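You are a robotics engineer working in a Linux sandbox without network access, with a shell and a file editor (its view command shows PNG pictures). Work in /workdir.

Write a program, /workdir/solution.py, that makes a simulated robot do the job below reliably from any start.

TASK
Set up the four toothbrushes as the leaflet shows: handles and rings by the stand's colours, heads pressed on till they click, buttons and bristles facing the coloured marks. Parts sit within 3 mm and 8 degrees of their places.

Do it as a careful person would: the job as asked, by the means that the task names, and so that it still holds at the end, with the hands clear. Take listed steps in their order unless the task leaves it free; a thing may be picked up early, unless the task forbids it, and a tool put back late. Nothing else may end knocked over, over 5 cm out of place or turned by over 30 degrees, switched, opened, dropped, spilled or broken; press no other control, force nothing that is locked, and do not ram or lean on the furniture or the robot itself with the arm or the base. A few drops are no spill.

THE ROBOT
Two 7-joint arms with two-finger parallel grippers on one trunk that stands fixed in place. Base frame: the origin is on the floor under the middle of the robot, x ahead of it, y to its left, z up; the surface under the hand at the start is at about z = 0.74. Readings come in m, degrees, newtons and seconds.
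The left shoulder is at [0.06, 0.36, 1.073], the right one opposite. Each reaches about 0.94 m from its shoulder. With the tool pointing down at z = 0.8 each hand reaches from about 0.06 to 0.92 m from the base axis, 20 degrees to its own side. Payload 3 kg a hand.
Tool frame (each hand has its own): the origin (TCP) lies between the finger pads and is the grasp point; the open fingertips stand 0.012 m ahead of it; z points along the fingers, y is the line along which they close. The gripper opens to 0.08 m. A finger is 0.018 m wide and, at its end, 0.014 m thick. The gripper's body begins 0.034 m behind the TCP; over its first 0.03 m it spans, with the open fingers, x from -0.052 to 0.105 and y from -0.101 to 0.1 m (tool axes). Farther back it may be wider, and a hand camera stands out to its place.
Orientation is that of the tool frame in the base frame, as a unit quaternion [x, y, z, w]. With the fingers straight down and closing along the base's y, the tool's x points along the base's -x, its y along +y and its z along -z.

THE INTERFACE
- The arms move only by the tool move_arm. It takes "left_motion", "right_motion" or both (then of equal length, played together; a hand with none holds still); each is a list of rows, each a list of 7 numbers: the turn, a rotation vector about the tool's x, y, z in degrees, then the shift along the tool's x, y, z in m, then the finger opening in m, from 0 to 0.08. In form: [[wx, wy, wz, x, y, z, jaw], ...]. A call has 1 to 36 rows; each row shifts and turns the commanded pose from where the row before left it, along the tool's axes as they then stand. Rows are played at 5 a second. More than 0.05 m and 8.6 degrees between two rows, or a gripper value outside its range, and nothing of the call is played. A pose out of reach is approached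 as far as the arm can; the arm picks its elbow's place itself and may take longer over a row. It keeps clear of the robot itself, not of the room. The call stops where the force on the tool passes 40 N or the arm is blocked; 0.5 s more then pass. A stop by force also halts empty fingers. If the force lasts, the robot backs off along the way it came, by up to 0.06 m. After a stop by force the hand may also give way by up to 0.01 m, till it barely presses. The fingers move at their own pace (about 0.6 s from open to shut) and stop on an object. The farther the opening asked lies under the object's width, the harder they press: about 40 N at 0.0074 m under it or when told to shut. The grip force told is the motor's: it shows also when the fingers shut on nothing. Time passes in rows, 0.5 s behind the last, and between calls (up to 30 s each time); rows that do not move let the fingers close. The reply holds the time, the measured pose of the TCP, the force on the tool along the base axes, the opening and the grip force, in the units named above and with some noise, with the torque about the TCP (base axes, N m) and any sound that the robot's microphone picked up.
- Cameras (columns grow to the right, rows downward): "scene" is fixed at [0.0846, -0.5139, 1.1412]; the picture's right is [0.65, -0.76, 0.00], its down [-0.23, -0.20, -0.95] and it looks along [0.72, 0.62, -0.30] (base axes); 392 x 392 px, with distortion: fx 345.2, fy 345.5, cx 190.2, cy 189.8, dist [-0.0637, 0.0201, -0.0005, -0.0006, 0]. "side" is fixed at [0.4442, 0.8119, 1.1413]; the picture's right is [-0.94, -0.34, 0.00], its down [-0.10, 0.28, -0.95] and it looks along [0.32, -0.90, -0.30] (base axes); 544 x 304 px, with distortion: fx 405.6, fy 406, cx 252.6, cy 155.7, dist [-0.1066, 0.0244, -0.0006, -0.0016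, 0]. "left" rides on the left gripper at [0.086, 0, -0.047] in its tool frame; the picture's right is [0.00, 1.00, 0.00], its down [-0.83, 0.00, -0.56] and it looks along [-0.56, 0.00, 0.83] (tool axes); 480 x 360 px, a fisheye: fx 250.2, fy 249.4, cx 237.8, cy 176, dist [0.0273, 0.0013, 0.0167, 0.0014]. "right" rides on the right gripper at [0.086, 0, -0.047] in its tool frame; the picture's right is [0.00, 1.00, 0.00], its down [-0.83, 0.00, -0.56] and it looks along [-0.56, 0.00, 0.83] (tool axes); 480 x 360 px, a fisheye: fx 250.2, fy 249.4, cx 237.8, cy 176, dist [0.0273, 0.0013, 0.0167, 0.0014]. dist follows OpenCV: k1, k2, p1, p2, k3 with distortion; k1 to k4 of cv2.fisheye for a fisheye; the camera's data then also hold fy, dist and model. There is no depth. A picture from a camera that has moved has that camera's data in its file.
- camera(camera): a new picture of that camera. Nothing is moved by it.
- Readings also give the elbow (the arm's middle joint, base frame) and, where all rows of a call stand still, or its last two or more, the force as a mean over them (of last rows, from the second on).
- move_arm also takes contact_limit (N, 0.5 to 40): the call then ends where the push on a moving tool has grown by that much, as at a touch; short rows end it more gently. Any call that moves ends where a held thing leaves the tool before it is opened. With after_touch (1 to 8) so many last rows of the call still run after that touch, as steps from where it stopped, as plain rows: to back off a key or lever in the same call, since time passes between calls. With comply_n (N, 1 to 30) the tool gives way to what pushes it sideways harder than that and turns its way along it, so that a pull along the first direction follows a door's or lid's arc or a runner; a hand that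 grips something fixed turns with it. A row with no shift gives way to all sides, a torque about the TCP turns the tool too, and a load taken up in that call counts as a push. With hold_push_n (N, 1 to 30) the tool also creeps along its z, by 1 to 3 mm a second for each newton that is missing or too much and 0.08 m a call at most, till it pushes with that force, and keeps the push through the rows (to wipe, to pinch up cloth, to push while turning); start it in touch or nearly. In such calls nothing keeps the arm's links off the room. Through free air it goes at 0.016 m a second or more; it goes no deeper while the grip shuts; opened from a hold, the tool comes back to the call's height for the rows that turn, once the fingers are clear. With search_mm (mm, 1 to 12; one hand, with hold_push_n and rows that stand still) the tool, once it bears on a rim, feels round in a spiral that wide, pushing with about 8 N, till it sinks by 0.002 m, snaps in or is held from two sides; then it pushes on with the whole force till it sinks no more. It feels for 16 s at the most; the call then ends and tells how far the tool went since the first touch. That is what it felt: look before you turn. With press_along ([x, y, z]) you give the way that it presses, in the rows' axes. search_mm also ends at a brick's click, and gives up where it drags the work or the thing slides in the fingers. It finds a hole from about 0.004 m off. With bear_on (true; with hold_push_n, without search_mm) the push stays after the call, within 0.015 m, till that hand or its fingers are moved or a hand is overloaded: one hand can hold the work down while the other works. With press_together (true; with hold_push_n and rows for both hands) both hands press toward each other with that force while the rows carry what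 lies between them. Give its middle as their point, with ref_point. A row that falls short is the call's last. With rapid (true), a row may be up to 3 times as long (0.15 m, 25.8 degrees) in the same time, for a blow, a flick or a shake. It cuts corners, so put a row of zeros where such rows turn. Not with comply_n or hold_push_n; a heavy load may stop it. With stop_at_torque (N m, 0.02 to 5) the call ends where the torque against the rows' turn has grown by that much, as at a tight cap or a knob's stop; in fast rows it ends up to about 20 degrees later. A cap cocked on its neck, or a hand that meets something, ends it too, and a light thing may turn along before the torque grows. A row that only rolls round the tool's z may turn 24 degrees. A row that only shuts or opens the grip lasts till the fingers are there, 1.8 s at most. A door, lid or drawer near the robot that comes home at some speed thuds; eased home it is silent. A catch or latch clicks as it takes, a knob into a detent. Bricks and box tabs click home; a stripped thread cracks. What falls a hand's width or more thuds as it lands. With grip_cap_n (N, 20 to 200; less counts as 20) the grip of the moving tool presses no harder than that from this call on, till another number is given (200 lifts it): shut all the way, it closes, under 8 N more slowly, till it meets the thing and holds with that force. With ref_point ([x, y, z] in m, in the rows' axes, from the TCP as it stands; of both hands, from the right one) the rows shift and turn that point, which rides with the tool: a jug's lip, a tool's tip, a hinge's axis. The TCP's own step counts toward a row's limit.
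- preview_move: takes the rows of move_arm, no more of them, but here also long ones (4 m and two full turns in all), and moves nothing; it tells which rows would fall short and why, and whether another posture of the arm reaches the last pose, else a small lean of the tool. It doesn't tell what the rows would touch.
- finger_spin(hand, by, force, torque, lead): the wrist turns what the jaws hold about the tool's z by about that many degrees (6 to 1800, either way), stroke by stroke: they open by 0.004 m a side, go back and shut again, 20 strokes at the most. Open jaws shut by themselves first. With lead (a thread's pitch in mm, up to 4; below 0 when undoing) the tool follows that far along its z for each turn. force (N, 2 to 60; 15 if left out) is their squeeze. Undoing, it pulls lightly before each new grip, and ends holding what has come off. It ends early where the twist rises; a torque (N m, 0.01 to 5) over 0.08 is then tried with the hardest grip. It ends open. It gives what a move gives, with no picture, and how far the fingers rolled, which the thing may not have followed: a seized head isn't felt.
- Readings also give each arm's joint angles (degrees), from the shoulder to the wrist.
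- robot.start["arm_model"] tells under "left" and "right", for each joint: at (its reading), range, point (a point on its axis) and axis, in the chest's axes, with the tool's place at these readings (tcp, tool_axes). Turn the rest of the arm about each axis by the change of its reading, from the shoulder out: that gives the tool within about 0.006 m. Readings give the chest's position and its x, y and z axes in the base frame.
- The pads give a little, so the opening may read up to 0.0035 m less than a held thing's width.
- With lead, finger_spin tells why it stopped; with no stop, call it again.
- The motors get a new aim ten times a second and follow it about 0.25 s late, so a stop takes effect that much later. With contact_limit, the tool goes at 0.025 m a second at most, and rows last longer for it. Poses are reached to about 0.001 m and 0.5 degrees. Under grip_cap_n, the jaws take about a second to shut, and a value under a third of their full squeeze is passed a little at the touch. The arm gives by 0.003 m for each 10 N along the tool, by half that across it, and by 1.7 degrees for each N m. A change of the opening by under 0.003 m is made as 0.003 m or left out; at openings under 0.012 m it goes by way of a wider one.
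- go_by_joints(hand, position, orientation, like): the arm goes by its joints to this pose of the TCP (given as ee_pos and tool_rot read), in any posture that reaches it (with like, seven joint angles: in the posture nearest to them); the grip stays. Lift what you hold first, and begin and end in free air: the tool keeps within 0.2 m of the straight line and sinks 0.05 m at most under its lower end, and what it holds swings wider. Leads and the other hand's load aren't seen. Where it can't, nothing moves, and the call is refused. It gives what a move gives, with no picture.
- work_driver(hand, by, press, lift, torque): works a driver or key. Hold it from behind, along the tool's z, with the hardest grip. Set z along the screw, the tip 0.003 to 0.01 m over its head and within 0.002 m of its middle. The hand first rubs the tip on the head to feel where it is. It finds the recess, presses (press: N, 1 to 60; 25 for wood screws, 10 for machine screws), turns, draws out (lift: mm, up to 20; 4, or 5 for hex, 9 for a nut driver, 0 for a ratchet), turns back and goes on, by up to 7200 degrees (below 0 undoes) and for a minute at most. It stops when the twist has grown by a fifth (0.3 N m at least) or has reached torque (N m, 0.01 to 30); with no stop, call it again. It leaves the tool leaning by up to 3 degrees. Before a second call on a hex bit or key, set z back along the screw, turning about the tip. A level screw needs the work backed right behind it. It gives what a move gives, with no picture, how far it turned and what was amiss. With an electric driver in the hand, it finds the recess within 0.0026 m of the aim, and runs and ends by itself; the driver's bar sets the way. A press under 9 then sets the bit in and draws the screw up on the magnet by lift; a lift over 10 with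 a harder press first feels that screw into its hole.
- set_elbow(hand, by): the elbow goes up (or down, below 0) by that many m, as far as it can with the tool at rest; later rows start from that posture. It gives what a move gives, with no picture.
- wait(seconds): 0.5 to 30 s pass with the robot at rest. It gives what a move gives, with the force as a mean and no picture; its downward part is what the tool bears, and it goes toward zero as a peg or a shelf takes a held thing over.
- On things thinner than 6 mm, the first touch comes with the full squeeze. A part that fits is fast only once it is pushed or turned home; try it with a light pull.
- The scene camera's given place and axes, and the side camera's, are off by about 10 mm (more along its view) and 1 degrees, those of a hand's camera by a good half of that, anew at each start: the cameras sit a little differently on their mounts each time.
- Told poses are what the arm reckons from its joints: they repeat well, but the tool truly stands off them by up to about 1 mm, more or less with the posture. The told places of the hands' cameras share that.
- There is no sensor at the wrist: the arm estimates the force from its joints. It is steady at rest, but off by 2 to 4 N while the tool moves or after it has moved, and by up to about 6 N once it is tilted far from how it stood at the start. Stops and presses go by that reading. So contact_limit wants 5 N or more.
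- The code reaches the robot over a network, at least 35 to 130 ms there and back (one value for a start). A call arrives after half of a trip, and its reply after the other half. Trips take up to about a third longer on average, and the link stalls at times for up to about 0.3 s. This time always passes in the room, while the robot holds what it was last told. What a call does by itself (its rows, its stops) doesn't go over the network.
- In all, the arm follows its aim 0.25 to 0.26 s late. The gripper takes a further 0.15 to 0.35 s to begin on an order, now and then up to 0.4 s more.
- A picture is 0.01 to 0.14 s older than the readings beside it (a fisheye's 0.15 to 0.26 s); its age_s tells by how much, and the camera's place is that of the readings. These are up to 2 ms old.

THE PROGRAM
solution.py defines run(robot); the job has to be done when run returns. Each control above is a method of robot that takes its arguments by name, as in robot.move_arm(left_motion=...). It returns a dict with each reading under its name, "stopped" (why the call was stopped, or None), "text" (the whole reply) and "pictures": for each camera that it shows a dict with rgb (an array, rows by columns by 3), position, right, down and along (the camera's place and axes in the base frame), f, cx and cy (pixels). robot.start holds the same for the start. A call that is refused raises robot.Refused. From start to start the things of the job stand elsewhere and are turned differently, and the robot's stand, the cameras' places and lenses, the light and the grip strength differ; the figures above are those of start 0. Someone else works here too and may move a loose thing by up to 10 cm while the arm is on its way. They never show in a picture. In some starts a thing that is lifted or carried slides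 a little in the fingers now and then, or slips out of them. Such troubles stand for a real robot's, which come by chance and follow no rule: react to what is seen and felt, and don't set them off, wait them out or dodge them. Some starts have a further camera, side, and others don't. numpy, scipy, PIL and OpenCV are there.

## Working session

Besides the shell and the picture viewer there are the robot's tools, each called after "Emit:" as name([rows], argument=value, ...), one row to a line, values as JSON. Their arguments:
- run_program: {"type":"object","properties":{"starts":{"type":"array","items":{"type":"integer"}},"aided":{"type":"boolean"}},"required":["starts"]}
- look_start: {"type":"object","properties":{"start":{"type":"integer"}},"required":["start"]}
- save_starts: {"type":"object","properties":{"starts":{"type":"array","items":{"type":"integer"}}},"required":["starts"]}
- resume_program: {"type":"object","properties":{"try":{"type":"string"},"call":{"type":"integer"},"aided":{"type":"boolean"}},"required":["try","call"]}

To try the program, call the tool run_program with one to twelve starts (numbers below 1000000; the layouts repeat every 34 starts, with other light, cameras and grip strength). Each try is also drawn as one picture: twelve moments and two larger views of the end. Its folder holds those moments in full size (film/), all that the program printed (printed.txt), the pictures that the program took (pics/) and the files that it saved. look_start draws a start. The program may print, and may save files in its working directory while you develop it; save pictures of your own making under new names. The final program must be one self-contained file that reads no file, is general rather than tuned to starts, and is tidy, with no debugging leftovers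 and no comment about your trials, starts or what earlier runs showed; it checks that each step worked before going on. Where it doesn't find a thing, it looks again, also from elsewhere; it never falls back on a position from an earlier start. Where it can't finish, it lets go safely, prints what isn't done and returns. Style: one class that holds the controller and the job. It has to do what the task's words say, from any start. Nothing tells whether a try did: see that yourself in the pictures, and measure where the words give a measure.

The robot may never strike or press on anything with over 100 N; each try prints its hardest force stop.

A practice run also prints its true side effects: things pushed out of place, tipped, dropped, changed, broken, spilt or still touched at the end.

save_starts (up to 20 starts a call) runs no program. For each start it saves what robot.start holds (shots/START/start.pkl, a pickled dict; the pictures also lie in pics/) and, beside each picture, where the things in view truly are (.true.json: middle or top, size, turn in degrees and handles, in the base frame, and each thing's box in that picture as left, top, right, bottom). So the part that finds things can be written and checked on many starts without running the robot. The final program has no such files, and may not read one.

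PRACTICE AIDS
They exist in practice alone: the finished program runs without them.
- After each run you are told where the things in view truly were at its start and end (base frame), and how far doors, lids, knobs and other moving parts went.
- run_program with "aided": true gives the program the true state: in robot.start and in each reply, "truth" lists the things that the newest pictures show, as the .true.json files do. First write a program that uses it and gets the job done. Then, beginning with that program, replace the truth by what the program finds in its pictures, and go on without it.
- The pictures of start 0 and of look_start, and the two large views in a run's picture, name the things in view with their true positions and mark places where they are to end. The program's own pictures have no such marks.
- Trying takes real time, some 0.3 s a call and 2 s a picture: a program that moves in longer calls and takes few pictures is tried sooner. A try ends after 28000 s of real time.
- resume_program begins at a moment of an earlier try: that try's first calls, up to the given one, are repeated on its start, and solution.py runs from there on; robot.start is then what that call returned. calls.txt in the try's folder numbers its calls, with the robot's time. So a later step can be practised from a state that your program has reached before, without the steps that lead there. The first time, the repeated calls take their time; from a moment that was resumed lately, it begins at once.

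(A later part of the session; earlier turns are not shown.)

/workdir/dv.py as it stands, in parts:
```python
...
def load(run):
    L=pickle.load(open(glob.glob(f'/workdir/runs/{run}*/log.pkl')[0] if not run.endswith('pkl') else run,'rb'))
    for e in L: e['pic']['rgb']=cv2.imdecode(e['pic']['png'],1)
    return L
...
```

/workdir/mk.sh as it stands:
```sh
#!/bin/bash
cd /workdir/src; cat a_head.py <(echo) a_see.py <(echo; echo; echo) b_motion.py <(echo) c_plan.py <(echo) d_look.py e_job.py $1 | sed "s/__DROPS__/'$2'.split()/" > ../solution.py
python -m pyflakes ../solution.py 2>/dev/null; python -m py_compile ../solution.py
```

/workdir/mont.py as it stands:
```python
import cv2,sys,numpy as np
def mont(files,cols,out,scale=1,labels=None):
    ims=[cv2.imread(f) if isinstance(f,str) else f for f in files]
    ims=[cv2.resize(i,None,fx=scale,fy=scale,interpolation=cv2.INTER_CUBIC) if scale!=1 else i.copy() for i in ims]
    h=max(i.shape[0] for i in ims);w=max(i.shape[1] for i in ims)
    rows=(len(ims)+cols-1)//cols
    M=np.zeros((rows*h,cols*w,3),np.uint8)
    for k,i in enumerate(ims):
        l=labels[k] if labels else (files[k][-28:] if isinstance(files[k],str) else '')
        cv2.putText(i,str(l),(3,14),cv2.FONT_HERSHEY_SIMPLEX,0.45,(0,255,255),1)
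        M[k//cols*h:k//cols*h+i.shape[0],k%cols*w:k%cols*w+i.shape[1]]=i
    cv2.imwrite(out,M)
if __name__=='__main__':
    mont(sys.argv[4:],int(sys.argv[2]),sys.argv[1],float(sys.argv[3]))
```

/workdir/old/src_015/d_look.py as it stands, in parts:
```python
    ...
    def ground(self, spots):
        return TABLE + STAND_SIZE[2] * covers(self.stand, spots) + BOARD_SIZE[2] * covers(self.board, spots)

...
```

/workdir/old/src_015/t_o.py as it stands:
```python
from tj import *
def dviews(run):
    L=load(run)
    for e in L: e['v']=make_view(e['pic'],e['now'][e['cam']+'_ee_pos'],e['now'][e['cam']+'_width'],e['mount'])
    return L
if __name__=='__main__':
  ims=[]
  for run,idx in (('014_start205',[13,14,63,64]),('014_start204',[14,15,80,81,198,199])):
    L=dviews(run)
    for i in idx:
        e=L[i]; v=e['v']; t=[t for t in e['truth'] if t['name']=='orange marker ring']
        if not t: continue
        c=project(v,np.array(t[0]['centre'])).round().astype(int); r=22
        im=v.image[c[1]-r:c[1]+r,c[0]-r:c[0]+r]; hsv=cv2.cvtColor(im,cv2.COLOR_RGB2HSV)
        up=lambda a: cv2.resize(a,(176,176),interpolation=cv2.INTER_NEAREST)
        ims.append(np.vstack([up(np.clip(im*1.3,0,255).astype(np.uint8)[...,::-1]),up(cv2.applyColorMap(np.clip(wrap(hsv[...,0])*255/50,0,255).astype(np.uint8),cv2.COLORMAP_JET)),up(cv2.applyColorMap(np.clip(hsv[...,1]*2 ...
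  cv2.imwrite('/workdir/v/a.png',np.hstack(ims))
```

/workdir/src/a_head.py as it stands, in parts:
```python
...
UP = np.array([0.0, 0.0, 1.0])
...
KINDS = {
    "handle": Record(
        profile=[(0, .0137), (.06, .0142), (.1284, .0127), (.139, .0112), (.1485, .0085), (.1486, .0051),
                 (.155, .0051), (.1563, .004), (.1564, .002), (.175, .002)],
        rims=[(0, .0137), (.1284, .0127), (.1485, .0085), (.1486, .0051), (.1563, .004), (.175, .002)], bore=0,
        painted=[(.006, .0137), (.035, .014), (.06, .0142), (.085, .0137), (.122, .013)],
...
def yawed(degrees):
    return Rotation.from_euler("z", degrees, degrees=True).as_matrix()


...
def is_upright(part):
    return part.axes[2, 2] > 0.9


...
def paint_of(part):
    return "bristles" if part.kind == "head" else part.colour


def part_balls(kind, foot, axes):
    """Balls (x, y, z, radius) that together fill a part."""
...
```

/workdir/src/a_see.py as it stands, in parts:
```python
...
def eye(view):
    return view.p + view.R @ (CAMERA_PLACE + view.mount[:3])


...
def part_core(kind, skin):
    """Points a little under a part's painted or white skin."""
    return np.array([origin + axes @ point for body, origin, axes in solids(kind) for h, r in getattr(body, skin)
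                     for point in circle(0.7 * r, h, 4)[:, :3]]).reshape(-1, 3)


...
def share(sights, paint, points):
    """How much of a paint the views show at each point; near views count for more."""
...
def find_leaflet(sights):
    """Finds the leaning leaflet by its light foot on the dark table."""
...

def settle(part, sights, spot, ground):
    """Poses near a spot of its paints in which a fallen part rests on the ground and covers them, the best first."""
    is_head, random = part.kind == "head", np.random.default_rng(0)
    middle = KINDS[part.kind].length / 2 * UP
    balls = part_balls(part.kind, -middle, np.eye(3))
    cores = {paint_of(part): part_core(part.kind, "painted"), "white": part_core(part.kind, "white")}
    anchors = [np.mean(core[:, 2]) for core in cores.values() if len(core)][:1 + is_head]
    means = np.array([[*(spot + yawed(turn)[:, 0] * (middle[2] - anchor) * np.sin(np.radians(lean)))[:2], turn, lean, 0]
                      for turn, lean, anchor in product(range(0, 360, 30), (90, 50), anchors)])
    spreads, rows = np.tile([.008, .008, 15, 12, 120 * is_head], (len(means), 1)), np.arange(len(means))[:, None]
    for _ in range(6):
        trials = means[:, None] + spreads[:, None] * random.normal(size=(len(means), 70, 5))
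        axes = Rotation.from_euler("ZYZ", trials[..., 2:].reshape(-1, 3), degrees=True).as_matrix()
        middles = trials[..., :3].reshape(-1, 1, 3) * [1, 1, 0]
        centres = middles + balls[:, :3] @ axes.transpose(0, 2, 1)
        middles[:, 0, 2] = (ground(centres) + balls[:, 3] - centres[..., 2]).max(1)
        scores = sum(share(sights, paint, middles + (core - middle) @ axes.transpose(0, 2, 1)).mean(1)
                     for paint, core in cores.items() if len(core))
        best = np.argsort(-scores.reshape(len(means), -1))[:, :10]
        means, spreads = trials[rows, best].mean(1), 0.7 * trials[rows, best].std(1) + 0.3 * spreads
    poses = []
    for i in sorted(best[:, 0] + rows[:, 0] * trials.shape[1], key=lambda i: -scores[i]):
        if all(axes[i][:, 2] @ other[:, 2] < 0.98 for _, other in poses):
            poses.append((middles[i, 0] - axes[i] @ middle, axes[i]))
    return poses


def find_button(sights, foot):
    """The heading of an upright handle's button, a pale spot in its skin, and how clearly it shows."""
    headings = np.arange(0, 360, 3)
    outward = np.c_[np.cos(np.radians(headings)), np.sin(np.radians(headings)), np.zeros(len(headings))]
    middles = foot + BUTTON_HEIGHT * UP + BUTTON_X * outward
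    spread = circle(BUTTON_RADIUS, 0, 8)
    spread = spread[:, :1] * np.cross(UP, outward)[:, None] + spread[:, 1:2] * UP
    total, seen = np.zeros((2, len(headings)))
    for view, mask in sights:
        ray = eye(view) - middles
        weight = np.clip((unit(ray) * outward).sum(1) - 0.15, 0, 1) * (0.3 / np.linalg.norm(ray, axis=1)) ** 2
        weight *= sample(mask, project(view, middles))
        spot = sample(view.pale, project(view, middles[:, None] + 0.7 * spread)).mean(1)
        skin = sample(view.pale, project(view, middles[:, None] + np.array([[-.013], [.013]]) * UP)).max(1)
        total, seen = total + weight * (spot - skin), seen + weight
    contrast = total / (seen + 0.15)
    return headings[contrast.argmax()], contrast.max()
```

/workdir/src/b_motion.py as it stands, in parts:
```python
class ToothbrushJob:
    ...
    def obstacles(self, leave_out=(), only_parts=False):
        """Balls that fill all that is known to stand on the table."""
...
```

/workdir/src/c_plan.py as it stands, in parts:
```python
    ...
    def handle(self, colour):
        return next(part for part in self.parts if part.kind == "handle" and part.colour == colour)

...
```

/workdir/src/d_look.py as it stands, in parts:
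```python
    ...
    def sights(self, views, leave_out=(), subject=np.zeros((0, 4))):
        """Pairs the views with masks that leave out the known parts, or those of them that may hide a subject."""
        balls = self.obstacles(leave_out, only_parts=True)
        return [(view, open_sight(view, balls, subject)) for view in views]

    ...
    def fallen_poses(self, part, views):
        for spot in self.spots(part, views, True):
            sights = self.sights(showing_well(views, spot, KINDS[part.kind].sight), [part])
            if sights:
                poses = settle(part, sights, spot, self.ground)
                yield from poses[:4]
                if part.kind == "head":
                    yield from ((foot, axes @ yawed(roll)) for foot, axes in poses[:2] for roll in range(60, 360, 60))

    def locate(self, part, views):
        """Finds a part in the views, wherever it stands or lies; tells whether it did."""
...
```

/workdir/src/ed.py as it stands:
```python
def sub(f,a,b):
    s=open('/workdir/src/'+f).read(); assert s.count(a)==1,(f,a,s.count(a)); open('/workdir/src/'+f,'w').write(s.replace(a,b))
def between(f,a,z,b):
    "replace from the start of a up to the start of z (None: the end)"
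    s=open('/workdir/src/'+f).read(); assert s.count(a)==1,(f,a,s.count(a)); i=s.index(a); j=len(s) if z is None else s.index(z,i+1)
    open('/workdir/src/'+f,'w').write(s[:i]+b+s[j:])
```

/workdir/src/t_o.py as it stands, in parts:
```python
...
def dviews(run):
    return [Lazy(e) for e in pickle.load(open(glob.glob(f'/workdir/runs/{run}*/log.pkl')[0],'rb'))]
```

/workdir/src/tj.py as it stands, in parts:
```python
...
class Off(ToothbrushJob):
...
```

```bash
cd /workdir && sed -n 207,400p runs/019_start220/dev.txt | grep -v "button\|locate .* \(handle\|ring\)" | cut -c1-170; cat dv.py
```

```text
 706 DROP head [0.787 -0.267 0.834]
 711 TROUBLE the head for the green handle has slipped out of the fingers
 783   126 locate pink head 4 0.79 [0.772 -0.315 0.754] sup 0.79 paint 0.53 hd 161 up 1.00
 783   126 locate orange head 4 0.75 [0.787 -0.036 0.904] sup 0.75 paint 0.83 hd 179 up 1.00
 783   126 locate blue head 4 0.77 [0.805 -0.22 0.754] sup 0.77 paint 0.71 hd 143 up 1.00
 783   126 locate green head 3 0.00
 783   126 locate green head 28 0.75 [0.772 -0.273 0.76] sup 0.75 paint 0.29 hd 170 up 0.39
 783 SURVEY bha:[0.4 0.2 0.0]/1 gha:[1.1 0.6 0.0]/-1 pha:[0.6 0.8 0.0]/-2 oha:[1.5 0.4 0.0]/-0 bri:[0.0 0.3 -1.1]/-0 gri:[0.2 0.2 -1.3]/0 pri:[-0.1 -0.2 -0.8]/-0 ori:[0.7
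 783 MOVE pink head right tilt 30 az -15 h 0.0510 turn 19 seat  [0.772 -0.315 0.754]
 792   127 examine sup 0.87 d [-0.1 0.1 0.0] rot [0.0 0.0 -0.7] err [0.1 0.1 0.3] yaw-1 
 794   128 examine sup 0.79 d [-0.4 0.1 0.0] rot  err [-0.2 0.2 0.3] yaw-1 
 802   129 examine sup 0.78 d [0.0 -0.1 0.0] rot [0.0 0.0 0.6] err [-0.2 0.0 0.3] yaw-0 
 803    shut z 0.8047 F [-0.5 0.5 -0.1] w 0.0084 q [19 46 -17 107 -8 1 -148]
 806   130 hold sup 0.82 d [0.3 -0.2 0.1] rot [-0.3 -0.1 -0.1] err [-0.4 -0.3 0.0] yaw+1 
 812   131 hold sup 0.75 d [0.2 0.1 0.9] rot [0.1 0.4 0.3] err [0.4 -0.5 1.3] yaw+0 
 812   131 host sup 0.78 d [-0.1 -0.8 0.8] rot  err [0.4 -0.1 0.0] 
 812   131 host sup 0.64 d [-0.3 -0.8 0.0] rot  err [0.2 -0.9 0.5] yaw+0 
 814   132 hold sup 0.78 d [0.0 0.1 -0.4] rot [0.1 -0.2 -0.7] err [0.7 -0.4 0.8] yaw-0 
 820    down [0.0 0.0 0.0] 11.1 z 0.9652 F [0.3 0.7 -2.4] w 0.0084 q [38 44 -12 79 -9 30 -148]
 821   133 hold sup 0.81 d [-0.1 0.0 -0.5] rot  err [-0.3 -0.2 0.6] yaw+0 
 824    press 14 z 0.9598 F [-1.5 0.1 14.0] w 0.0084
 827    !! heard: snap
 827    press 20 z 0.9547 F [-0.3 0.2 17.6] w 0.0084
 830    eased z 0.9548 F [0.5 2.0 4.5] w 0.0084
 834   134 examine sup 0.75 d [0.2 0.3 0.0] rot [0.0 0.0 -0.4] err [-0.2 -0.6 0.3] yaw-0 
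 834 MOVE green head right tilt -20 az 168 h 0.0200 RESCUE open 0.026 cost 1.8 up 0.39 [0.772 -0.273 0.76]
 844   135 examine sup 0.34 d [2.6 -0.5 -0.6] rot [4.9 -0.5 1.0] err [2.2 -2.9 11.4] yaw-7 TILT 87 
 844 TROUBLE the head for the green handle is not where it was
 919   145 locate pink head 4 0.78 [0.787 0.022 0.904] sup 0.78 paint 0.79 hd -178 up 1.00
 919   145 locate orange head 4 0.76 [0.787 -0.036 0.904] sup 0.76 paint 0.85 hd -180 up 1.00
 919   145 locate green head 4 0.76 [0.773 -0.273 0.76] sup 0.76 paint 0.29 hd 157 up 0.33
 919   145 locate blue head 4 0.79 [0.805 -0.22 0.754] sup 0.79 paint 0.78 hd 142 up 1.00
 919 SURVEY bha:[0.3 0.3 0.0]/1 gha:[1.1 0.8 0.0]/-1 pha:[0.9 1.0 0.0]/-1 oha:[1.2 0.6 0.0]/0 bri:[-0.4 0.2 -0.4]/0 gri:[-0.1 0.1 -1.0]/0 pri:[2.2 -0.8 -1.2]/-0 ori:[0.7 
 919 MOVE green head right tilt -20 az 168 h 0.0200 RESCUE open 0.026 cost 1.9 up 0.33 [0.773 -0.273 0.76]
 929   146 examine sup 0.45 d [-5.5 0.8 0.7] rot [-1.7 0.5 -0.1] err [-5.8 0.6 10.1] yaw-5 TILT 87 
 931   147 examine sup 0.52 d [-0.4 -0.0 3.6] rot [-2.8 -4.6 0.2] err [-6.9 0.8 10.5] yaw-0 TILT 87 
 938   148 examine sup 0.34 d [-1.9 0.8 -0.2] rot [-7.8 -0.7 3.2] err [-9.3 0.6 8.9] yaw+35 TILT 87 
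 938 TROUBLE the head for the green handle is not where it was
1014   158 locate pink head 4 0.74 [0.787 0.022 0.904] sup 0.74 paint 0.81 hd -178 up 1.00
1014   158 locate orange head 4 0.71 [0.787 -0.036 0.904] sup 0.71 paint 0.85 hd 179 up 1.00
1014   158 locate green head 4 0.82 [0.773 -0.273 0.761] sup 0.82 paint 0.37 hd 150 up 0.23
1014   158 locate blue head 4 0.78 [0.805 -0.22 0.754] sup 0.78 paint 0.78 hd 143 up 1.00
1014 SURVEY bha:[0.5 0.2 0.0]/1 gha:[1.2 0.7 0.0]/-1 pha:[1.0 1.0 0.0]/-1 oha:[1.3 0.5 0.0]/-0 bri:[-0.1 0.1 -0.8]/-0 gri:[-0.0 0.1 -1.1]/0 pri:[2.3 -0.3 -1.8]/-0 ori:[0.
1014 MOVE green head right tilt -20 az 167 h 0.0200 RESCUE open 0.026 cost 1.9 up 0.23 [0.773 -0.273 0.761]
1025   159 examine sup 0.60 d [-1.6 -0.0 1.0] rot [-2.0 -2.3 -0.2] err [-2.5 0.3 5.6] yaw-15 TILT 87 
1027   160 examine sup 0.58 d [-0.1 -0.4 0.4] rot [0.7 -0.2 0.1] err [-2.6 -0.2 6.0] yaw-18 TILT 87 
1034   161 examine sup 0.43 d [-3.8 1.1 -0.2] rot [1.5 -0.1 0.1] err [-6.5 0.7 6.0] yaw-25 TILT 87 
1036    shut z 0.7695 F [0.3 0.3 -0.7] w 0.0127 q [19 47 -11 104 -2 11 27]
1039   162 hold sup 0.80 d [5.5 -1.3 1.2] rot [-9.5 -6.9 0.4] err [-0.9 -0.1 0.6] yaw+54 TILT 87 
1039   setdown [0.667 -0.0 0.75] up -0.00 cost 0.4
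1046   163 hold sup 0.79 d [-0.1 -0.3 -1.2] rot [-0.6 1.0 -0.2] err [-1.1 -0.3 0.3] yaw+70 TILT 89 
1048   164 hold sup 0.82 d [0.1 0.2 -0.3] rot  err [-0.7 -0.8 0.8] yaw+82 TILT 90 
1052   letgo [0.6663 0.0004 0.7483] up -0.00 z 0.7548 F [-0.1 0.8 3.4] w 0.0127
1130   174 locate pink head 4 0.76 [0.787 0.022 0.904] sup 0.76 paint 0.80 hd -178 up 1.00
1130   174 locate orange head 4 0.76 [0.786 -0.036 0.905] sup 0.76 paint 0.83 hd 179 up 1.00
1130   174 locate green head 4 0.00
1130   174 locate green head 24 0.00
1149   177 locate green head 3 0.00
1149   177 locate green head 42 0.84 [0.667 0.001 0.753] sup 0.84 paint 0.26 hd -56 up -0.02
1149   177 locate blue head 4 0.73 [0.805 -0.22 0.754] sup 0.73 paint 0.80 hd 143 up 1.00
1149 SURVEY bha:[0.2 0.1 0.0]/1 gha:[0.6 0.6 0.0]/-1 pha:[0.5 1.0 0.0]/-1 oha:[0.7 0.7 0.0]/0 bri:[-0.5 -0.0 -0.4]/-0 gri:[-0.0 0.2 -0.6]/0 pri:[2.2 -0.7 -1.0]/-0 ori:[0.
1149 MOVE blue head left tilt -20 az -165 h 0.0490 RESCUE open 0.020 cost 1.5 up -0.02 [0.667 0.001 0.753]
1165   178 examine sup 0.26 d [-1.5 4.9 0.6] rot [0.3 1.2 -0.3] err [54.9 14.2 5.3] yaw+92 TILT 87 
1165 TROUBLE the head for the blue handle is not where it was
1234   188 locate pink head 4 0.71 [0.787 0.022 0.904] sup 0.71 paint 0.82 hd -179 up 1.00
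1234   188 locate orange head 4 0.77 [0.787 -0.036 0.904] sup 0.77 paint 0.84 hd -180 up 1.00
1234   188 locate blue head 4 0.00
1254   191 locate blue head 3 0.00
1254   191 locate blue head 42 0.81 [0.611 -0.008 0.746] sup 0.85 paint 0.24 hd 179 up 0.17
1254   191 locate green head 4 0.74 [0.805 -0.22 0.754] sup 0.74 paint 0.75 hd 142 up 1.00
1254 SURVEY bha:[0.4 0.2 0.0]/1 gha:[0.9 0.8 0.0]/-0 pha:[0.9 1.0 0.0]/-1 oha:[1.2 0.6 0.0]/-0 bri:[0.0 0.2 -0.9]/0 gri:[0.3 0.1 -1.1]/0 pri:[1.9 -1.0 -1.5]/-0 ori:[1.0 -
1254 MOVE blue head left tilt -20 az -165 h 0.0490 RESCUE open 0.020 cost 2.0 up 0.17 [0.611 -0.008 0.746]
1271   192 examine sup 0.57 d [0.3 -0.1 0.7] rot [4.2 0.3 -0.5] err [0.6 0.4 3.7] yaw-37 TILT 87 
1273   193 examine sup 0.59 d [-0.1 0.1 0.4] rot [0.7 0.4 -0.0] err [0.5 0.5 4.2] yaw-40 TILT 87 
1280   194 examine sup 0.57 d [-1.2 -0.3 -0.1] rot [-5.0 -1.2 1.4] err [-0.5 -0.4 4.1] yaw-15 TILT 87 
1282    shut z 0.7554 F [-0.4 -2.1 0.5] w 0.0081 q [62 45 -23 114 -5 14 66]
1285   195 hold sup 0.51 d [2.2 0.3 9.6] rot [7.8 -12.0 -0.2] err [0.7 -0.1 5.0] yaw-121 TILT 86 [0.46 0.48 0.52]
1285   setdown [0.656 0.022 0.752] up 0.00 cost 0.4
1293   196 hold sup 0.69 d [-0.1 4.3 -2.0] rot [0.8 2.3 2.5] err [0.0 3.2 4.0] yaw-66 TILT 82 
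1295   197 hold sup 0.76 d [0.1 -1.0 -5.8] rot [3.5 2.9 -0.5] err [0.1 2.5 0.7] yaw-57 TILT 85 
1299   letgo [0.656 0.0213 0.7504] up 0.00 z 0.7551 F [-0.4 -3.0 3.8] w 0.0084
1370   207 locate pink head 4 0.78 [0.787 0.022 0.904] sup 0.78 paint 0.81 hd -178 up 1.00
1370   207 locate orange head 4 0.76 [0.787 -0.036 0.904] sup 0.76 paint 0.87 hd 180 up 1.00
1370   207 locate green head 4 0.77 [0.805 -0.22 0.754] sup 0.77 paint 0.77 hd 143 up 1.00
1370 SURVEY bha:[0.4 0.1 0.0]/1 gha:[0.9 0.6 0.0]/-1 pha:[0.7 1.0 0.0]/-1 oha:[1.0 0.6 0.0]/-0 bri:[-0.0 0.5 -0.8]/-0 gri:[0.0 0.2 -1.0]/-0 pri:[2.1 -0.6 -1.1]/-0 ori:[0.
1370 MOVE green head right tilt 30 az -31 h 0.0510 turn 37 seat  [0.805 -0.22 0.754]
1376   208 examine sup 0.87 d [0.1 -0.8 0.0] rot [0.0 0.0 -2.3] err [-0.2 -0.5 0.3] yaw-0 
1379   209 examine sup 0.80 d [-0.2 0.2 0.0] rot  err [-0.4 -0.3 0.3] yaw-0 
1386   210 examine sup 0.71 d [-0.2 -0.0 0.0] rot [0.0 0.0 -0.7] err [-0.6 -0.4 0.3] yaw-1 
1388    shut z 0.8047 F [0.0 1.2 -0.3] w 0.0084 q [33 54 -25 90 -11 19 -118]
1391   211 hold sup 0.82 d [0.1 -0.6 0.3] rot [-0.7 0.2 0.4] err [-0.3 -0.7 0.2] yaw+0 TILT 1 
1398   212 hold sup 0.69 d [1.3 0.5 -1.7] rot [0.4 0.4 -2.2] err [0.4 -0.6 0.6] yaw+1 TILT 1 
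1398   212 host sup 0.73 d [-0.3 -0.8 1.0] rot  err [0.8 0.2 0.0] 
1398   212 host sup 0.64 d [-0.3 -0.7 0.0] rot  err [0.7 0.1 0.5] yaw+1 
1400   213 hold sup 0.78 d [0.0 0.0 -0.3] rot  err [0.2 0.3 1.1] yaw+1 
1406    down [0.0 0.0 0.0] 6.1 z 0.9625 F [-0.1 2.0 0.4] w 0.0081 q [38 50 -8 68 -9 34 -150]
1408   214 hold sup 0.79 d [0.4 0.2 0.0] rot [0.2 -0.4 -0.2] err [-0.1 -0.4 0.4] yaw+0 
1410    press 14 z 0.9605 F [-1.1 0.0 13.9] w 0.0081
1413    !! heard: snap
1413    press 20 z 0.9568 F [-1.7 -0.2 21.0] w 0.0081
1416    eased z 0.9564 F [-0.1 0.4 4.4] w 0.0081
1420   215 examine sup 0.73 d [0.2 -0.1 0.0] rot [0.0 0.0 -1.0] err [0.3 -1.0 0.3] yaw+0 
1434   217 locate pink head 4 0.73 [0.787 0.022 0.904] sup 0.73 paint 0.80 hd -179 up 1.00
1434   217 locate orange head 4 0.76 [0.788 -0.036 0.904] sup 0.76 paint 0.85 hd 179 up 1.00
1434   217 locate green head 4 0.80 [0.787 0.08 0.904] sup 0.80 paint 0.89 hd 180 up 1.00
1434 INSPECT bha:[0.2 0.3 0.0]/1 gha:[0.7 1.2 0.0]/-1 pha:[0.6 1.2 0.0]/-1 oha:[0.9 0.7 0.0]/-0 bri:[0.1 0.2 -1.0]/-0 gri:[1.7 0.4 -0.4]/-0 pri:[1.8 -0.9 -1.0]/0 ori:[0.5
import pickle,cv2,sys,glob,numpy as np
from mont import mont
def load(run):
    L=pickle.load(open(glob.glob(f'/workdir/runs/{run}*/log.pkl')[0] if not run.endswith('pkl') else run,'rb'))
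    for e in L: e['pic']['rgb']=cv2.imdecode(e['pic']['png'],1)
    return L
if __name__=='__main__':
    L=load(sys.argv[1]); sel=sys.argv[2]
    idx=eval(sel) if sel[0] in '[r(' and sel[:2]!='ri' and sel[:3]!='rel' else [i for i,e in enumerate(L) if sel in e['tag']]
    mont([L[i]['pic']['rgb'][...,::-1].copy() for i in idx],int(sys.argv[3]),'v/a.png',float(sys.argv[4]),labels=[f"{i} {L[i]['tag']}" for i in idx]); print(len(L))
```

```bash
cd /workdir && cat src/tl.py && cat src/t_f.py && cat src/t_o.py && python dv.py runs/019_start220/log.pkl '[124,125,126,135,146,148,159,161,162]' 3 0.9
```

```text
import sys,time,pickle,glob; sys.path.insert(0,'/workdir')
exec(''.join(open('/workdir/src/'+f).read() for f in ('a_head.py','a_see.py')))
from dv import load
from mont import mont
from functools import partial
np.set_printoptions(suppress=True,linewidth=200,precision=4)
def tpose(t):
    n=t['name']; A=yawed(t['yaw']-90); c=np.array(t['centre'])
    if 'stand' in n: return 'stand',np.r_[c[:2],.77],A
    if 'board' in n: return 'board',np.r_[c[:2],.754],A
    if 'leaf' in n: return 'leaf',c,A
    k='handle' if 'handle' in n else 'ring' if 'ring' in n else 'head'
    return k,np.r_[c[:2],t['foot_top_z'][0]]-(A[:,0]*.0017 if k=='head' else 0),A
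def views(L,M):
    for e in L:
        if e['cam'] in HANDS: e['v']=make_view(e['pic'],e['now'][e['cam']+'_ee_pos'],e['now'][e['cam']+'_width'],M[e['cam']])
def calibrate(V,top,axes):
    obs=[]
    for v in V:
        f=fit_model([(v,open_sight(v,np.zeros((0,4)),np.zeros((0,4))))],stand_edges,top,axes,freedoms((.007,.007,.007),(1,1,1)))
        f=f and fit_model([(v,open_sight(v,np.zeros((0,4)),np.zeros((0,4))))],stand_edges,f.origin,f.axes,freedoms((.002,.002,.01),(3,3,1)))
        if f and f.support>.6: obs.append((v,f))
    t,A,chi,sup=fit_mount(V[0].mount,obs,top,axes)
    return len(obs),np.r_[V[0].mount,t-top,np.radians(wrap(heading(A[:,0])-180))],(round(chi,1),round(sup,2))
def getrun(run,cache=True):
    L=load(run); M={h:np.zeros(6) for h in HANDS}; views(L,M)
    st=[tpose(t) for e in L[:12] for t in e['truth'] if 'stand' in t['name']][0]
    for h in HANDS:
        out=calibrate([e['v'] for e in L if e['cam']==h and e['tag']=='cal'],st[1],st[2]); print(run,h,out[0],(out[1]*1e3).round(1),out[2])
    return L
def crop(v,model,o,A,mask=None,size=320,floor=0,pad=10,gain=None,fixed=None):
    mask=open_sight(v,np.zeros((0,4)),np.zeros((0,4))) if mask is None else mask
    P,u,n,w=seen_edges(v,mask,model,o,A,floor)
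    if not len(u): return np.zeros((size,size,3),np.uint8)
    c=(u.min(0)+u.max(0))/2; r=(u.max(0)-u.min(0)).max()/2+pad
    if fixed is not None: c=project(v,o+A@fixed[0]); r=fixed[1]
    k=size/2/r
    im=cv2.warpAffine(v.image,np.array([[k,0,size/2-k*c[0]],[0,k,size/2-k*c[1]]]),(size,size),flags=cv2.INTER_CUBIC)
    im=np.clip(255*(np.maximum(im,0)/np.percentile(im,99))**.7,0,255).astype(np.uint8)[...,::-1].copy()
    mk=cv2.warpAffine(mask,np.array([[k,0,size/2-k*c[0]],[0,k,size/2-k*c[1]]]),(size,size)); im[(mk>.3)&(mk<.7)]=(255,255,0)
    for q in (u-c)*k+size/2: cv2.circle(im,tuple((q*16).round().astype(int).tolist()),16,(0,0,255),-1,cv2.LINE_AA,4)
    return im
from t_o import *
run=sys.argv[1]; idx=eval(sys.argv[2]); L=dviews(run); J=Off()
J.stand,J.board,J.parts,J.held=pickle.loads(L[idx[0]]['state']); J.held=None
for p in J.parts:
    p.__dict__.setdefault('near',None); p.__dict__.setdefault('setbacks',0)
J.stranded=None
V=[L[i]['v'] for i in idx]
t=time.time(); J.find_furniture(V); print('furn %.1fs'%(time.time()-t),J.leaflet and (J.leaflet.top,heading(J.leaflet.axes[:,1])-90))
T={t['name']+str(np.round(t['centre'],2)):t for i in idx for t in L[i]['truth']}.values()
print([(t['centre'],t['yaw']) for t in T if 'leaf' in t['name']])
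for p in J.parts:
    t=time.time(); ok=J.locate(p,V)
    n={'handle':f'{p.colour} toothbrush handle','ring':f'{p.colour} marker ring','head':'brush head'}[p.kind]
    if ok:
        c=p.foot+p.axes[:,2]*KINDS[p.kind].length/2; tt=min([x for x in T if x['name']==n],key=lambda x:np.linalg.norm(x['centre']-c))
        print(label(p),((c-tt['centre'])*1e3).round(1),p.axes[:,2].round(2),J.notes.get(id(p)),'%.1fs'%(time.time()-t))
    else: print(label(p),'MISSING',J.notes.get(id(p)),'%.1fs'%(time.time()-t))
t=time.time(); J.inspected=set(KINDS); m=J.next_move(); print('%.1fs'%(time.time()-t),label(m.part),m.hand,m.height,m.R[:,2],m.goal is None and m.cost,J.stranded and label(J.stranded))
if m.goal is None:
    t=time.time(); g=next(J.ways_down(J.hold_of(m,m.p,m.R))); print('%.1fs'%(time.time()-t),g)
if len(sys.argv)>3:
    for p in J.parts[:4]:
        if is_upright(p): p.foot,p.axes=J.seat(p),J.stand.axes
    t=time.time(); m=J.next_move(); print('%.1fs'%(time.time()-t),label(m.part),m.hand,m.height,m.R[:,2],m.cost)
    t=time.time(); g=next(J.ways_down(J.hold_of(m,m.p,m.R))); print('%.1fs'%(time.time()-t),g)
from tj import *
class Lazy(dict):
    def __missing__(e,k):
        e['pic']['rgb']=cv2.imdecode(e['pic']['png'],1)
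        e['v']=make_view(e['pic'],e['now'][e['cam']+'_ee_pos'],e['now'][e['cam']+'_width'],e['mount']); return e['v']
def dviews(run):
    return [Lazy(e) for e in pickle.load(open(glob.glob(f'/workdir/runs/{run}*/log.pkl')[0],'rb'))]
218
```

View /workdir/v/a.png

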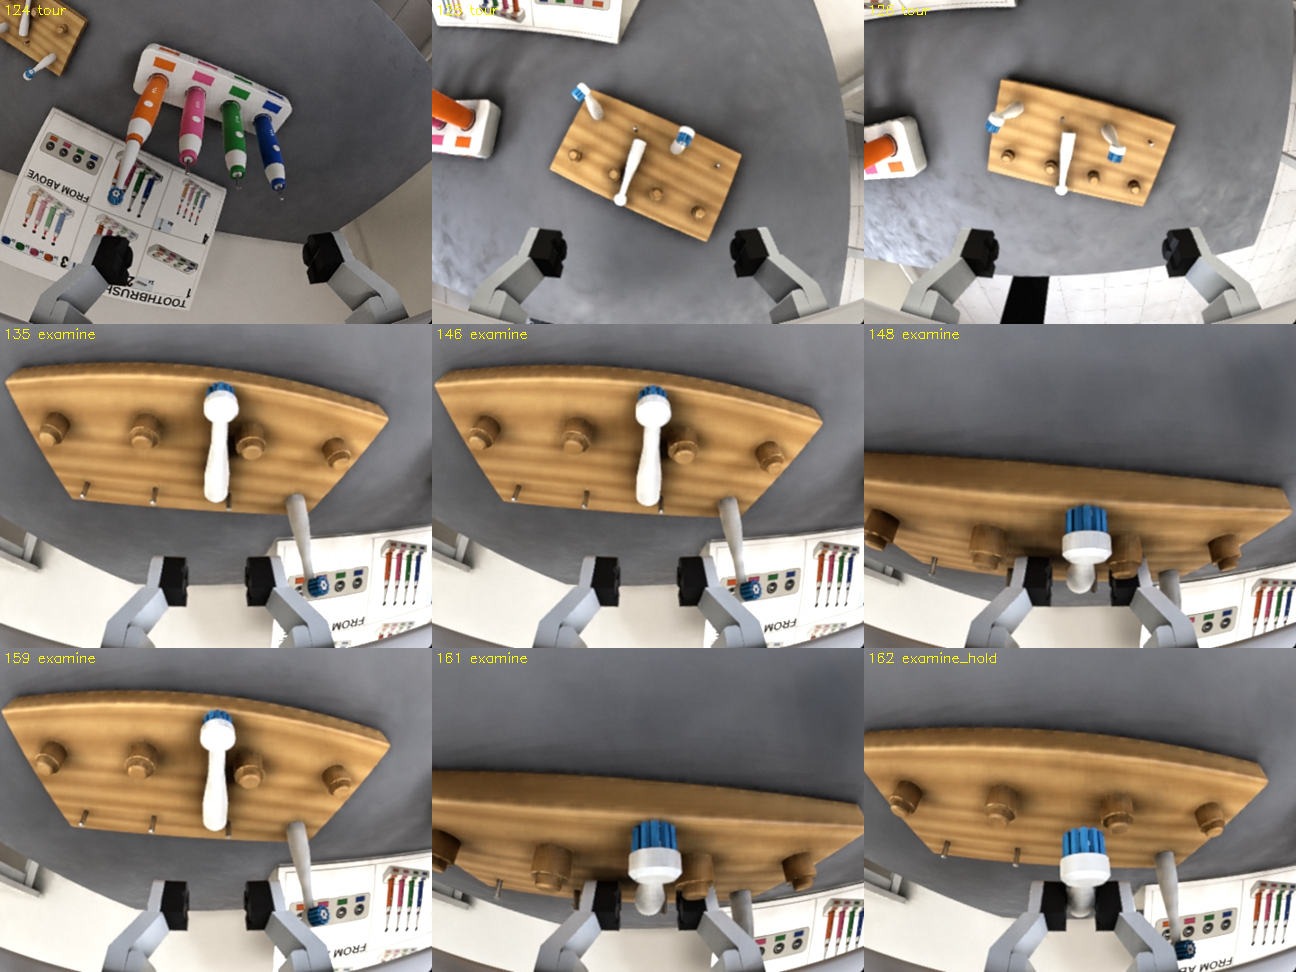

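```bash
cd /workdir/src && cat > t_ly.py <<'EOF'
"""list logged surveys that hold a lying head/handle/ring"""
from t_o import *
for run in sys.argv[1:]:
  for d in sorted(glob.glob(f'/workdir/runs/{run}*/log.pkl')):
    L=pickle.load(open(d,'rb')); i=0
    while i<len(L):
        j=i
        while j<len(L) and L[j]['tag']=='tour': j+=1
        if j-i>=6:
            T={(t['name'],tuple(np.round(t['centre'],2))):t for e in L[i:j] for t in e['truth'] or []}.values()
            ly=[(t['name'][:12],t['centre'],t['tilt']) for t in T if t['tilt']>15 and 'leaf' not in t['name']]
            if ly: print(d.split('/')[3],i,j,ly)
        i=j+1
EOF
timeout 300 python t_ly.py 016 017 018 019
```

```text
016_start211 20 28 [('green toothb', [0.902, 0.25, 0.754], 90), ('orange tooth', [0.828, 0.145, 0.754], 90)]
016_start211 33 41 [('green toothb', [0.609, 0.057, 0.754], 90), ('orange tooth', [0.828, 0.145, 0.754], 90)]
016_start211 46 54 [('orange tooth', [0.828, 0.145, 0.754], 90)]
016_start211 59 67 [('orange tooth', [0.608, 0.057, 0.754], 90)]
016_start211 72 80 [('pink toothbr', [0.693, 0.243, 0.754], 90)]
016_start211 85 93 [('pink toothbr', [0.609, 0.06, 0.754], 90)]
017_start213 105 115 [('brush head', [0.718, -0.149, 0.747], 90)]
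017_start213 120 150 [('brush head', [0.575, -0.058, 0.747], 87)]
017_start213 174 246 [('brush head', [0.575, -0.058, 0.747], 87)]
017_start214 146 159 [('brush head', [0.92, -0.196, 0.747], 90)]
017_start214 164 177 [('brush head', [0.615, -0.023, 0.747], 90)]
017_start214 178 191 [('brush head', [0.615, -0.023, 0.747], 90)]
017_start214 192 205 [('brush head', [0.615, -0.023, 0.747], 90)]
017_start214 206 219 [('brush head', [0.615, -0.023, 0.747], 90)]
017_start214 220 230 [('brush head', [0.615, -0.023, 0.747], 90)]
017_start215 60 70 [('orange marke', [0.641, -0.228, 0.758], 180)]
017_start215 90 171 [('orange marke', [0.641, -0.228, 0.758], 180)]
017_start215 175 185 [('orange marke', [0.641, -0.228, 0.758], 180), ('brush head', [0.636, -0.085, 0.747], 90)]
019_start218 26 36 [('green toothb', [1.048, 0.303, 0.754], 90)]
019_start218 52 84 [('green toothb', [1.048, 0.303, 0.754], 90)]
019_start218 114 124 [('green toothb', [1.048, 0.303, 0.754], 90)]
019_start219 74 116 [('orange marke', [-0.27, 0.968, 0.009], 90)]
019_start219 132 145 [('orange marke', [-0.27, 0.968, 0.009], 90)]
019_start219 146 159 [('orange marke', [-0.27, 0.968, 0.009], 90)]
019_start219 160 176 [('orange marke', [-0.27, 0.968, 0.009], 90)]
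019_start219 177 189 [('orange marke', [-0.27, 0.968, 0.009], 90)]
019_start220 117 127 [('brush head', [0.739, -0.265, 0.761], 87)]
019_start220 136 146 [('brush head', [0.739, -0.265, 0.761], 87)]
019_start220 149 159 [('brush head', [0.739, -0.265, 0.761], 87)]
019_start220 165 178 [('brush head', [0.632, -0.009, 0.747], 87)]
019_start220 179 192 [('brush head', [0.576, -0.018, 0.747], 87)]
019_start220 198 208 [('brush head', [0.632, 0.046, 0.747], 87)]
```

```bash
cd /workdir/src && python - <<'EOF'
from ed import *
between('a_see.py','def settle(','def find_button','''def settle(part, sights, spot, ground, props):
    """Poses near a spot in which a fallen part covers its paints, the best first.

    Both of its halves have to rest, on the ground or on the balls in props.
    """
    is_head, random = part.kind == "head", np.random.default_rng(0)
    middle = KINDS[part.kind].length / 2 * UP
    balls = part_balls(part.kind, -middle, np.eye(3))
    half, props = (len(balls) + 1) // 2, props[np.linalg.norm(props[:, :3] - spot, axis=1) < 2 * middle[2] + 0.02]
    cores = [(paint, core - middle, 1) for paint, core in ((paint_of(part), part_core(part.kind, "painted")),
                                                           ("white", part_core(part.kind, "white"))) if len(core)]
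    anchors = [core[:, 2].mean() for _, core, _ in cores[:1 + is_head]]
    cores += [("white", np.array([-1.15 * middle, 1.15 * middle]), -0.5)] * is_head
    means = np.array([[*(spot - yawed(turn)[:, 0] * anchor * np.sin(np.radians(lean)))[:2], turn, lean, 0]
                      for turn, lean, anchor in product(range(0, 360, 30), (90, 65), anchors)])
    spreads, rows = np.tile([.008, .008, 15, 10, 120 * is_head], (len(means), 1)), np.arange(len(means))[:, None]
    for _ in range(7):
        trials = means[:, None] + spreads[:, None] * random.normal(size=(len(means), 70, 5))
        axes = Rotation.from_euler("ZYZ", trials[..., 2:].reshape(-1, 3), degrees=True).as_matrix()
        middles = trials[..., :3].reshape(-1, 1, 3) * [1, 1, 0]
        offsets = balls[:, :3] @ axes.transpose(0, 2, 1)
        air = offsets[..., 2] - balls[:, 3] - ground(middles + offsets)
        middles[:, 0, 2] = -air.min(1)
        air += middles[..., 2]
        for prop in props:
            air = np.minimum(air, np.abs(np.linalg.norm(middles + offsets - prop[:3], axis=2) - prop[3] - balls[:, 3]))
        scores = sum(weight * share(sights, paint, middles + core @ axes.transpose(0, 2, 1)).mean(1)
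                     for paint, core, weight in cores) - 40 * (air[:, :half].min(1) + air[:, -half:].min(1))
        best = np.argsort(-scores.reshape(len(means), -1))[:, :10]
        means, spreads = trials[rows, best].mean(1), 0.7 * trials[rows, best].std(1) + 0.3 * spreads
    poses = []
    for i in sorted(best[:, 0] + rows[:, 0] * trials.shape[1], key=lambda i: -scores[i]):
        if all(axes[i][:, 2] @ other[:, 2] < 0.99 for _, other in poses):
            poses.append((middles[i, 0] - axes[i] @ middle, axes[i]))
    return poses


''')
sub('d_look.py','settle(part, sights, spot, self.ground)','settle(part, sights, spot, self.ground, self.obstacles([part]))')
EOF
cat > t_lh.py <<'EOF'
from t_o import *
CASES=[('017_start213',105,115),('017_start213',120,130),('017_start213',120,150),('017_start214',146,159),('017_start214',164,177),('017_start215',175,185),('019_start220',117,127),('019_start220',136,146),('019_start220',149,159),('019_start220',165,178),('019_start220',179,192),('019_start220',198,208),('016_start211',20,28),('016_start211',72,80),('019_start218',26,34)]
last=None
for run,a,b in [CASES[i] for i in eval(sys.argv[1])]:
    if run!=last: L=dviews(run); last=run
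    J=Off(); J.stand,J.board,J.parts,J.held=pickle.loads(L[min(b,len(L)-1)]['state']); J.held=None
    for p in J.parts: p.__dict__.setdefault('near',None); p.__dict__.setdefault('setbacks',0)
    V=[L[i]['v'] for i in range(a,b)]; J.leaflet=find_leaflet(J.sights(V))
    T=[t for i in range(a,b) for t in L[i]['truth'] if t['tilt']>15 and 'leaf' not in t['name'] and 'ring' not in t['name']][0]
    if 'head' in T['name']: p=[p for p in J.parts[8:] if p.foot is None or not is_upright(p)][0]
    else: p=J.handle(T['name'].split()[0])
    p.foot=None; t=time.time(); ok=J.locate(p,V)
    print(run,a,b,ok and (((p.foot+p.axes[:,2]*KINDS[p.kind].length/2+p.axes[:,0]*.0017*(p.kind=='head')-T['centre'])*1e3).round(1).tolist(),'tilt %.0f vs %s'%(np.degrees(np.arccos(p.axes[2,2])),T['tilt']),'bristles up %.2f'%p.axes[2,0]),J.notes.get(id(p)),'%.0fs'%(time.time()-t),flush=True)
    for i in range(a,b): L[i].pop('v',None)
EOF
(timeout 550 python t_lh.py 'range(0,7)' > /tmp/a.txt 2>&1 & timeout 550 python t_lh.py 'range(7,15)' > /tmp/b.txt 2>&1; wait; cat /tmp/a.txt /tmp/b.txt)
```

```text
017_start213 105 115 ([0.4, 2.3, -1.3], 'tilt 90 vs 90', 'bristles up -0.16') ['0.00(0.00)/0.00', '0.29(0.25)/0.21', '0.94(0.88)/0.29'] 8s
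017_start213 120 130 False ['0.00(0.00)/0.00', '0.00(0.00)/0.00', '0.00(0.00)/0.00'] 1s
017_start213 120 150 ([-0.7, 1.5, 1.2], 'tilt 84 vs 87', 'bristles up -0.99') ['0.00(0.00)/0.00', '0.00(0.00)/0.00', '0.86(0.27)/0.17'] 14s
017_start214 146 159 ([-0.0, 0.3, -1.2], 'tilt 89 vs 90', 'bristles up -0.07') ['0.00(0.00)/0.00', '0.18(0.19)/0.14', '0.93(0.91)/0.28'] 8s
017_start214 164 177 ([-0.1, 0.4, -0.9], 'tilt 89 vs 90', 'bristles up -0.07') ['0.00(0.00)/0.00', '0.36(0.29)/0.32', '0.94(0.96)/0.22'] 10s
017_start215 175 185 ([-0.9, 1.0, -0.7], 'tilt 88 vs 90', 'bristles up -0.19') ['0.00(0.00)/0.00', '0.27(0.35)/0.26', '0.86(0.87)/0.01'] 7s
019_start220 117 127 ([-0.6, 0.3, 2.5], 'tilt 84 vs 87', 'bristles up -0.98') ['0.00(0.00)/0.00', '0.00(0.00)/0.00', '0.82(0.42)/0.33'] 5s
019_start220 136 146 ([-1.2, 0.4, 2.1], 'tilt 90 vs 87', 'bristles up -0.97') ['0.00(0.00)/0.00', '0.00(0.00)/0.00', '0.83(0.37)/0.37'] 7s
019_start220 149 159 ([-0.7, 0.4, 2.2], 'tilt 85 vs 87', 'bristles up -0.97') ['0.00(0.00)/0.00', '0.00(0.00)/0.00', '0.83(0.37)/0.24'] 6s
019_start220 165 178 ([0.5, 0.2, 1.5], 'tilt 83 vs 87', 'bristles up -0.99') ['0.00(0.00)/0.00', '0.00(0.00)/0.00', '0.85(0.32)/0.45'] 8s
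019_start220 179 192 ([0.1, 0.3, 1.1], 'tilt 84 vs 87', 'bristles up -0.99') ['0.00(0.00)/0.00', '0.00(0.00)/0.00', '0.75(0.22)/0.42'] 11s
019_start220 198 208 False ['0.00(0.00)/0.00', '0.00(0.00)/0.00', '0.00(0.00)/0.00'] 1s
016_start211 20 28 ([-0.7, 0.1, -0.4], 'tilt 90 vs 90', 'bristles up -1.00') ['0.04(0.03)/0.00', '0.25(0.49)/0.22', '0.79(0.89)/0.55'] 5s
016_start211 72 80 ([-0.4, 0.1, 1.8], 'tilt 89 vs 90', 'bristles up -1.00') ['0.04(0.04)/0.00', '0.22(0.39)/0.21', '0.87(0.94)/0.60'] 7s
019_start218 26 34 ([-0.7, 1.3, 0.9], 'tilt 90 vs 90', 'bristles up -1.00') ['0.04(0.04)/0.00', '0.23(0.27)/0.22', '0.75(0.80)/0.50'] 5s
```

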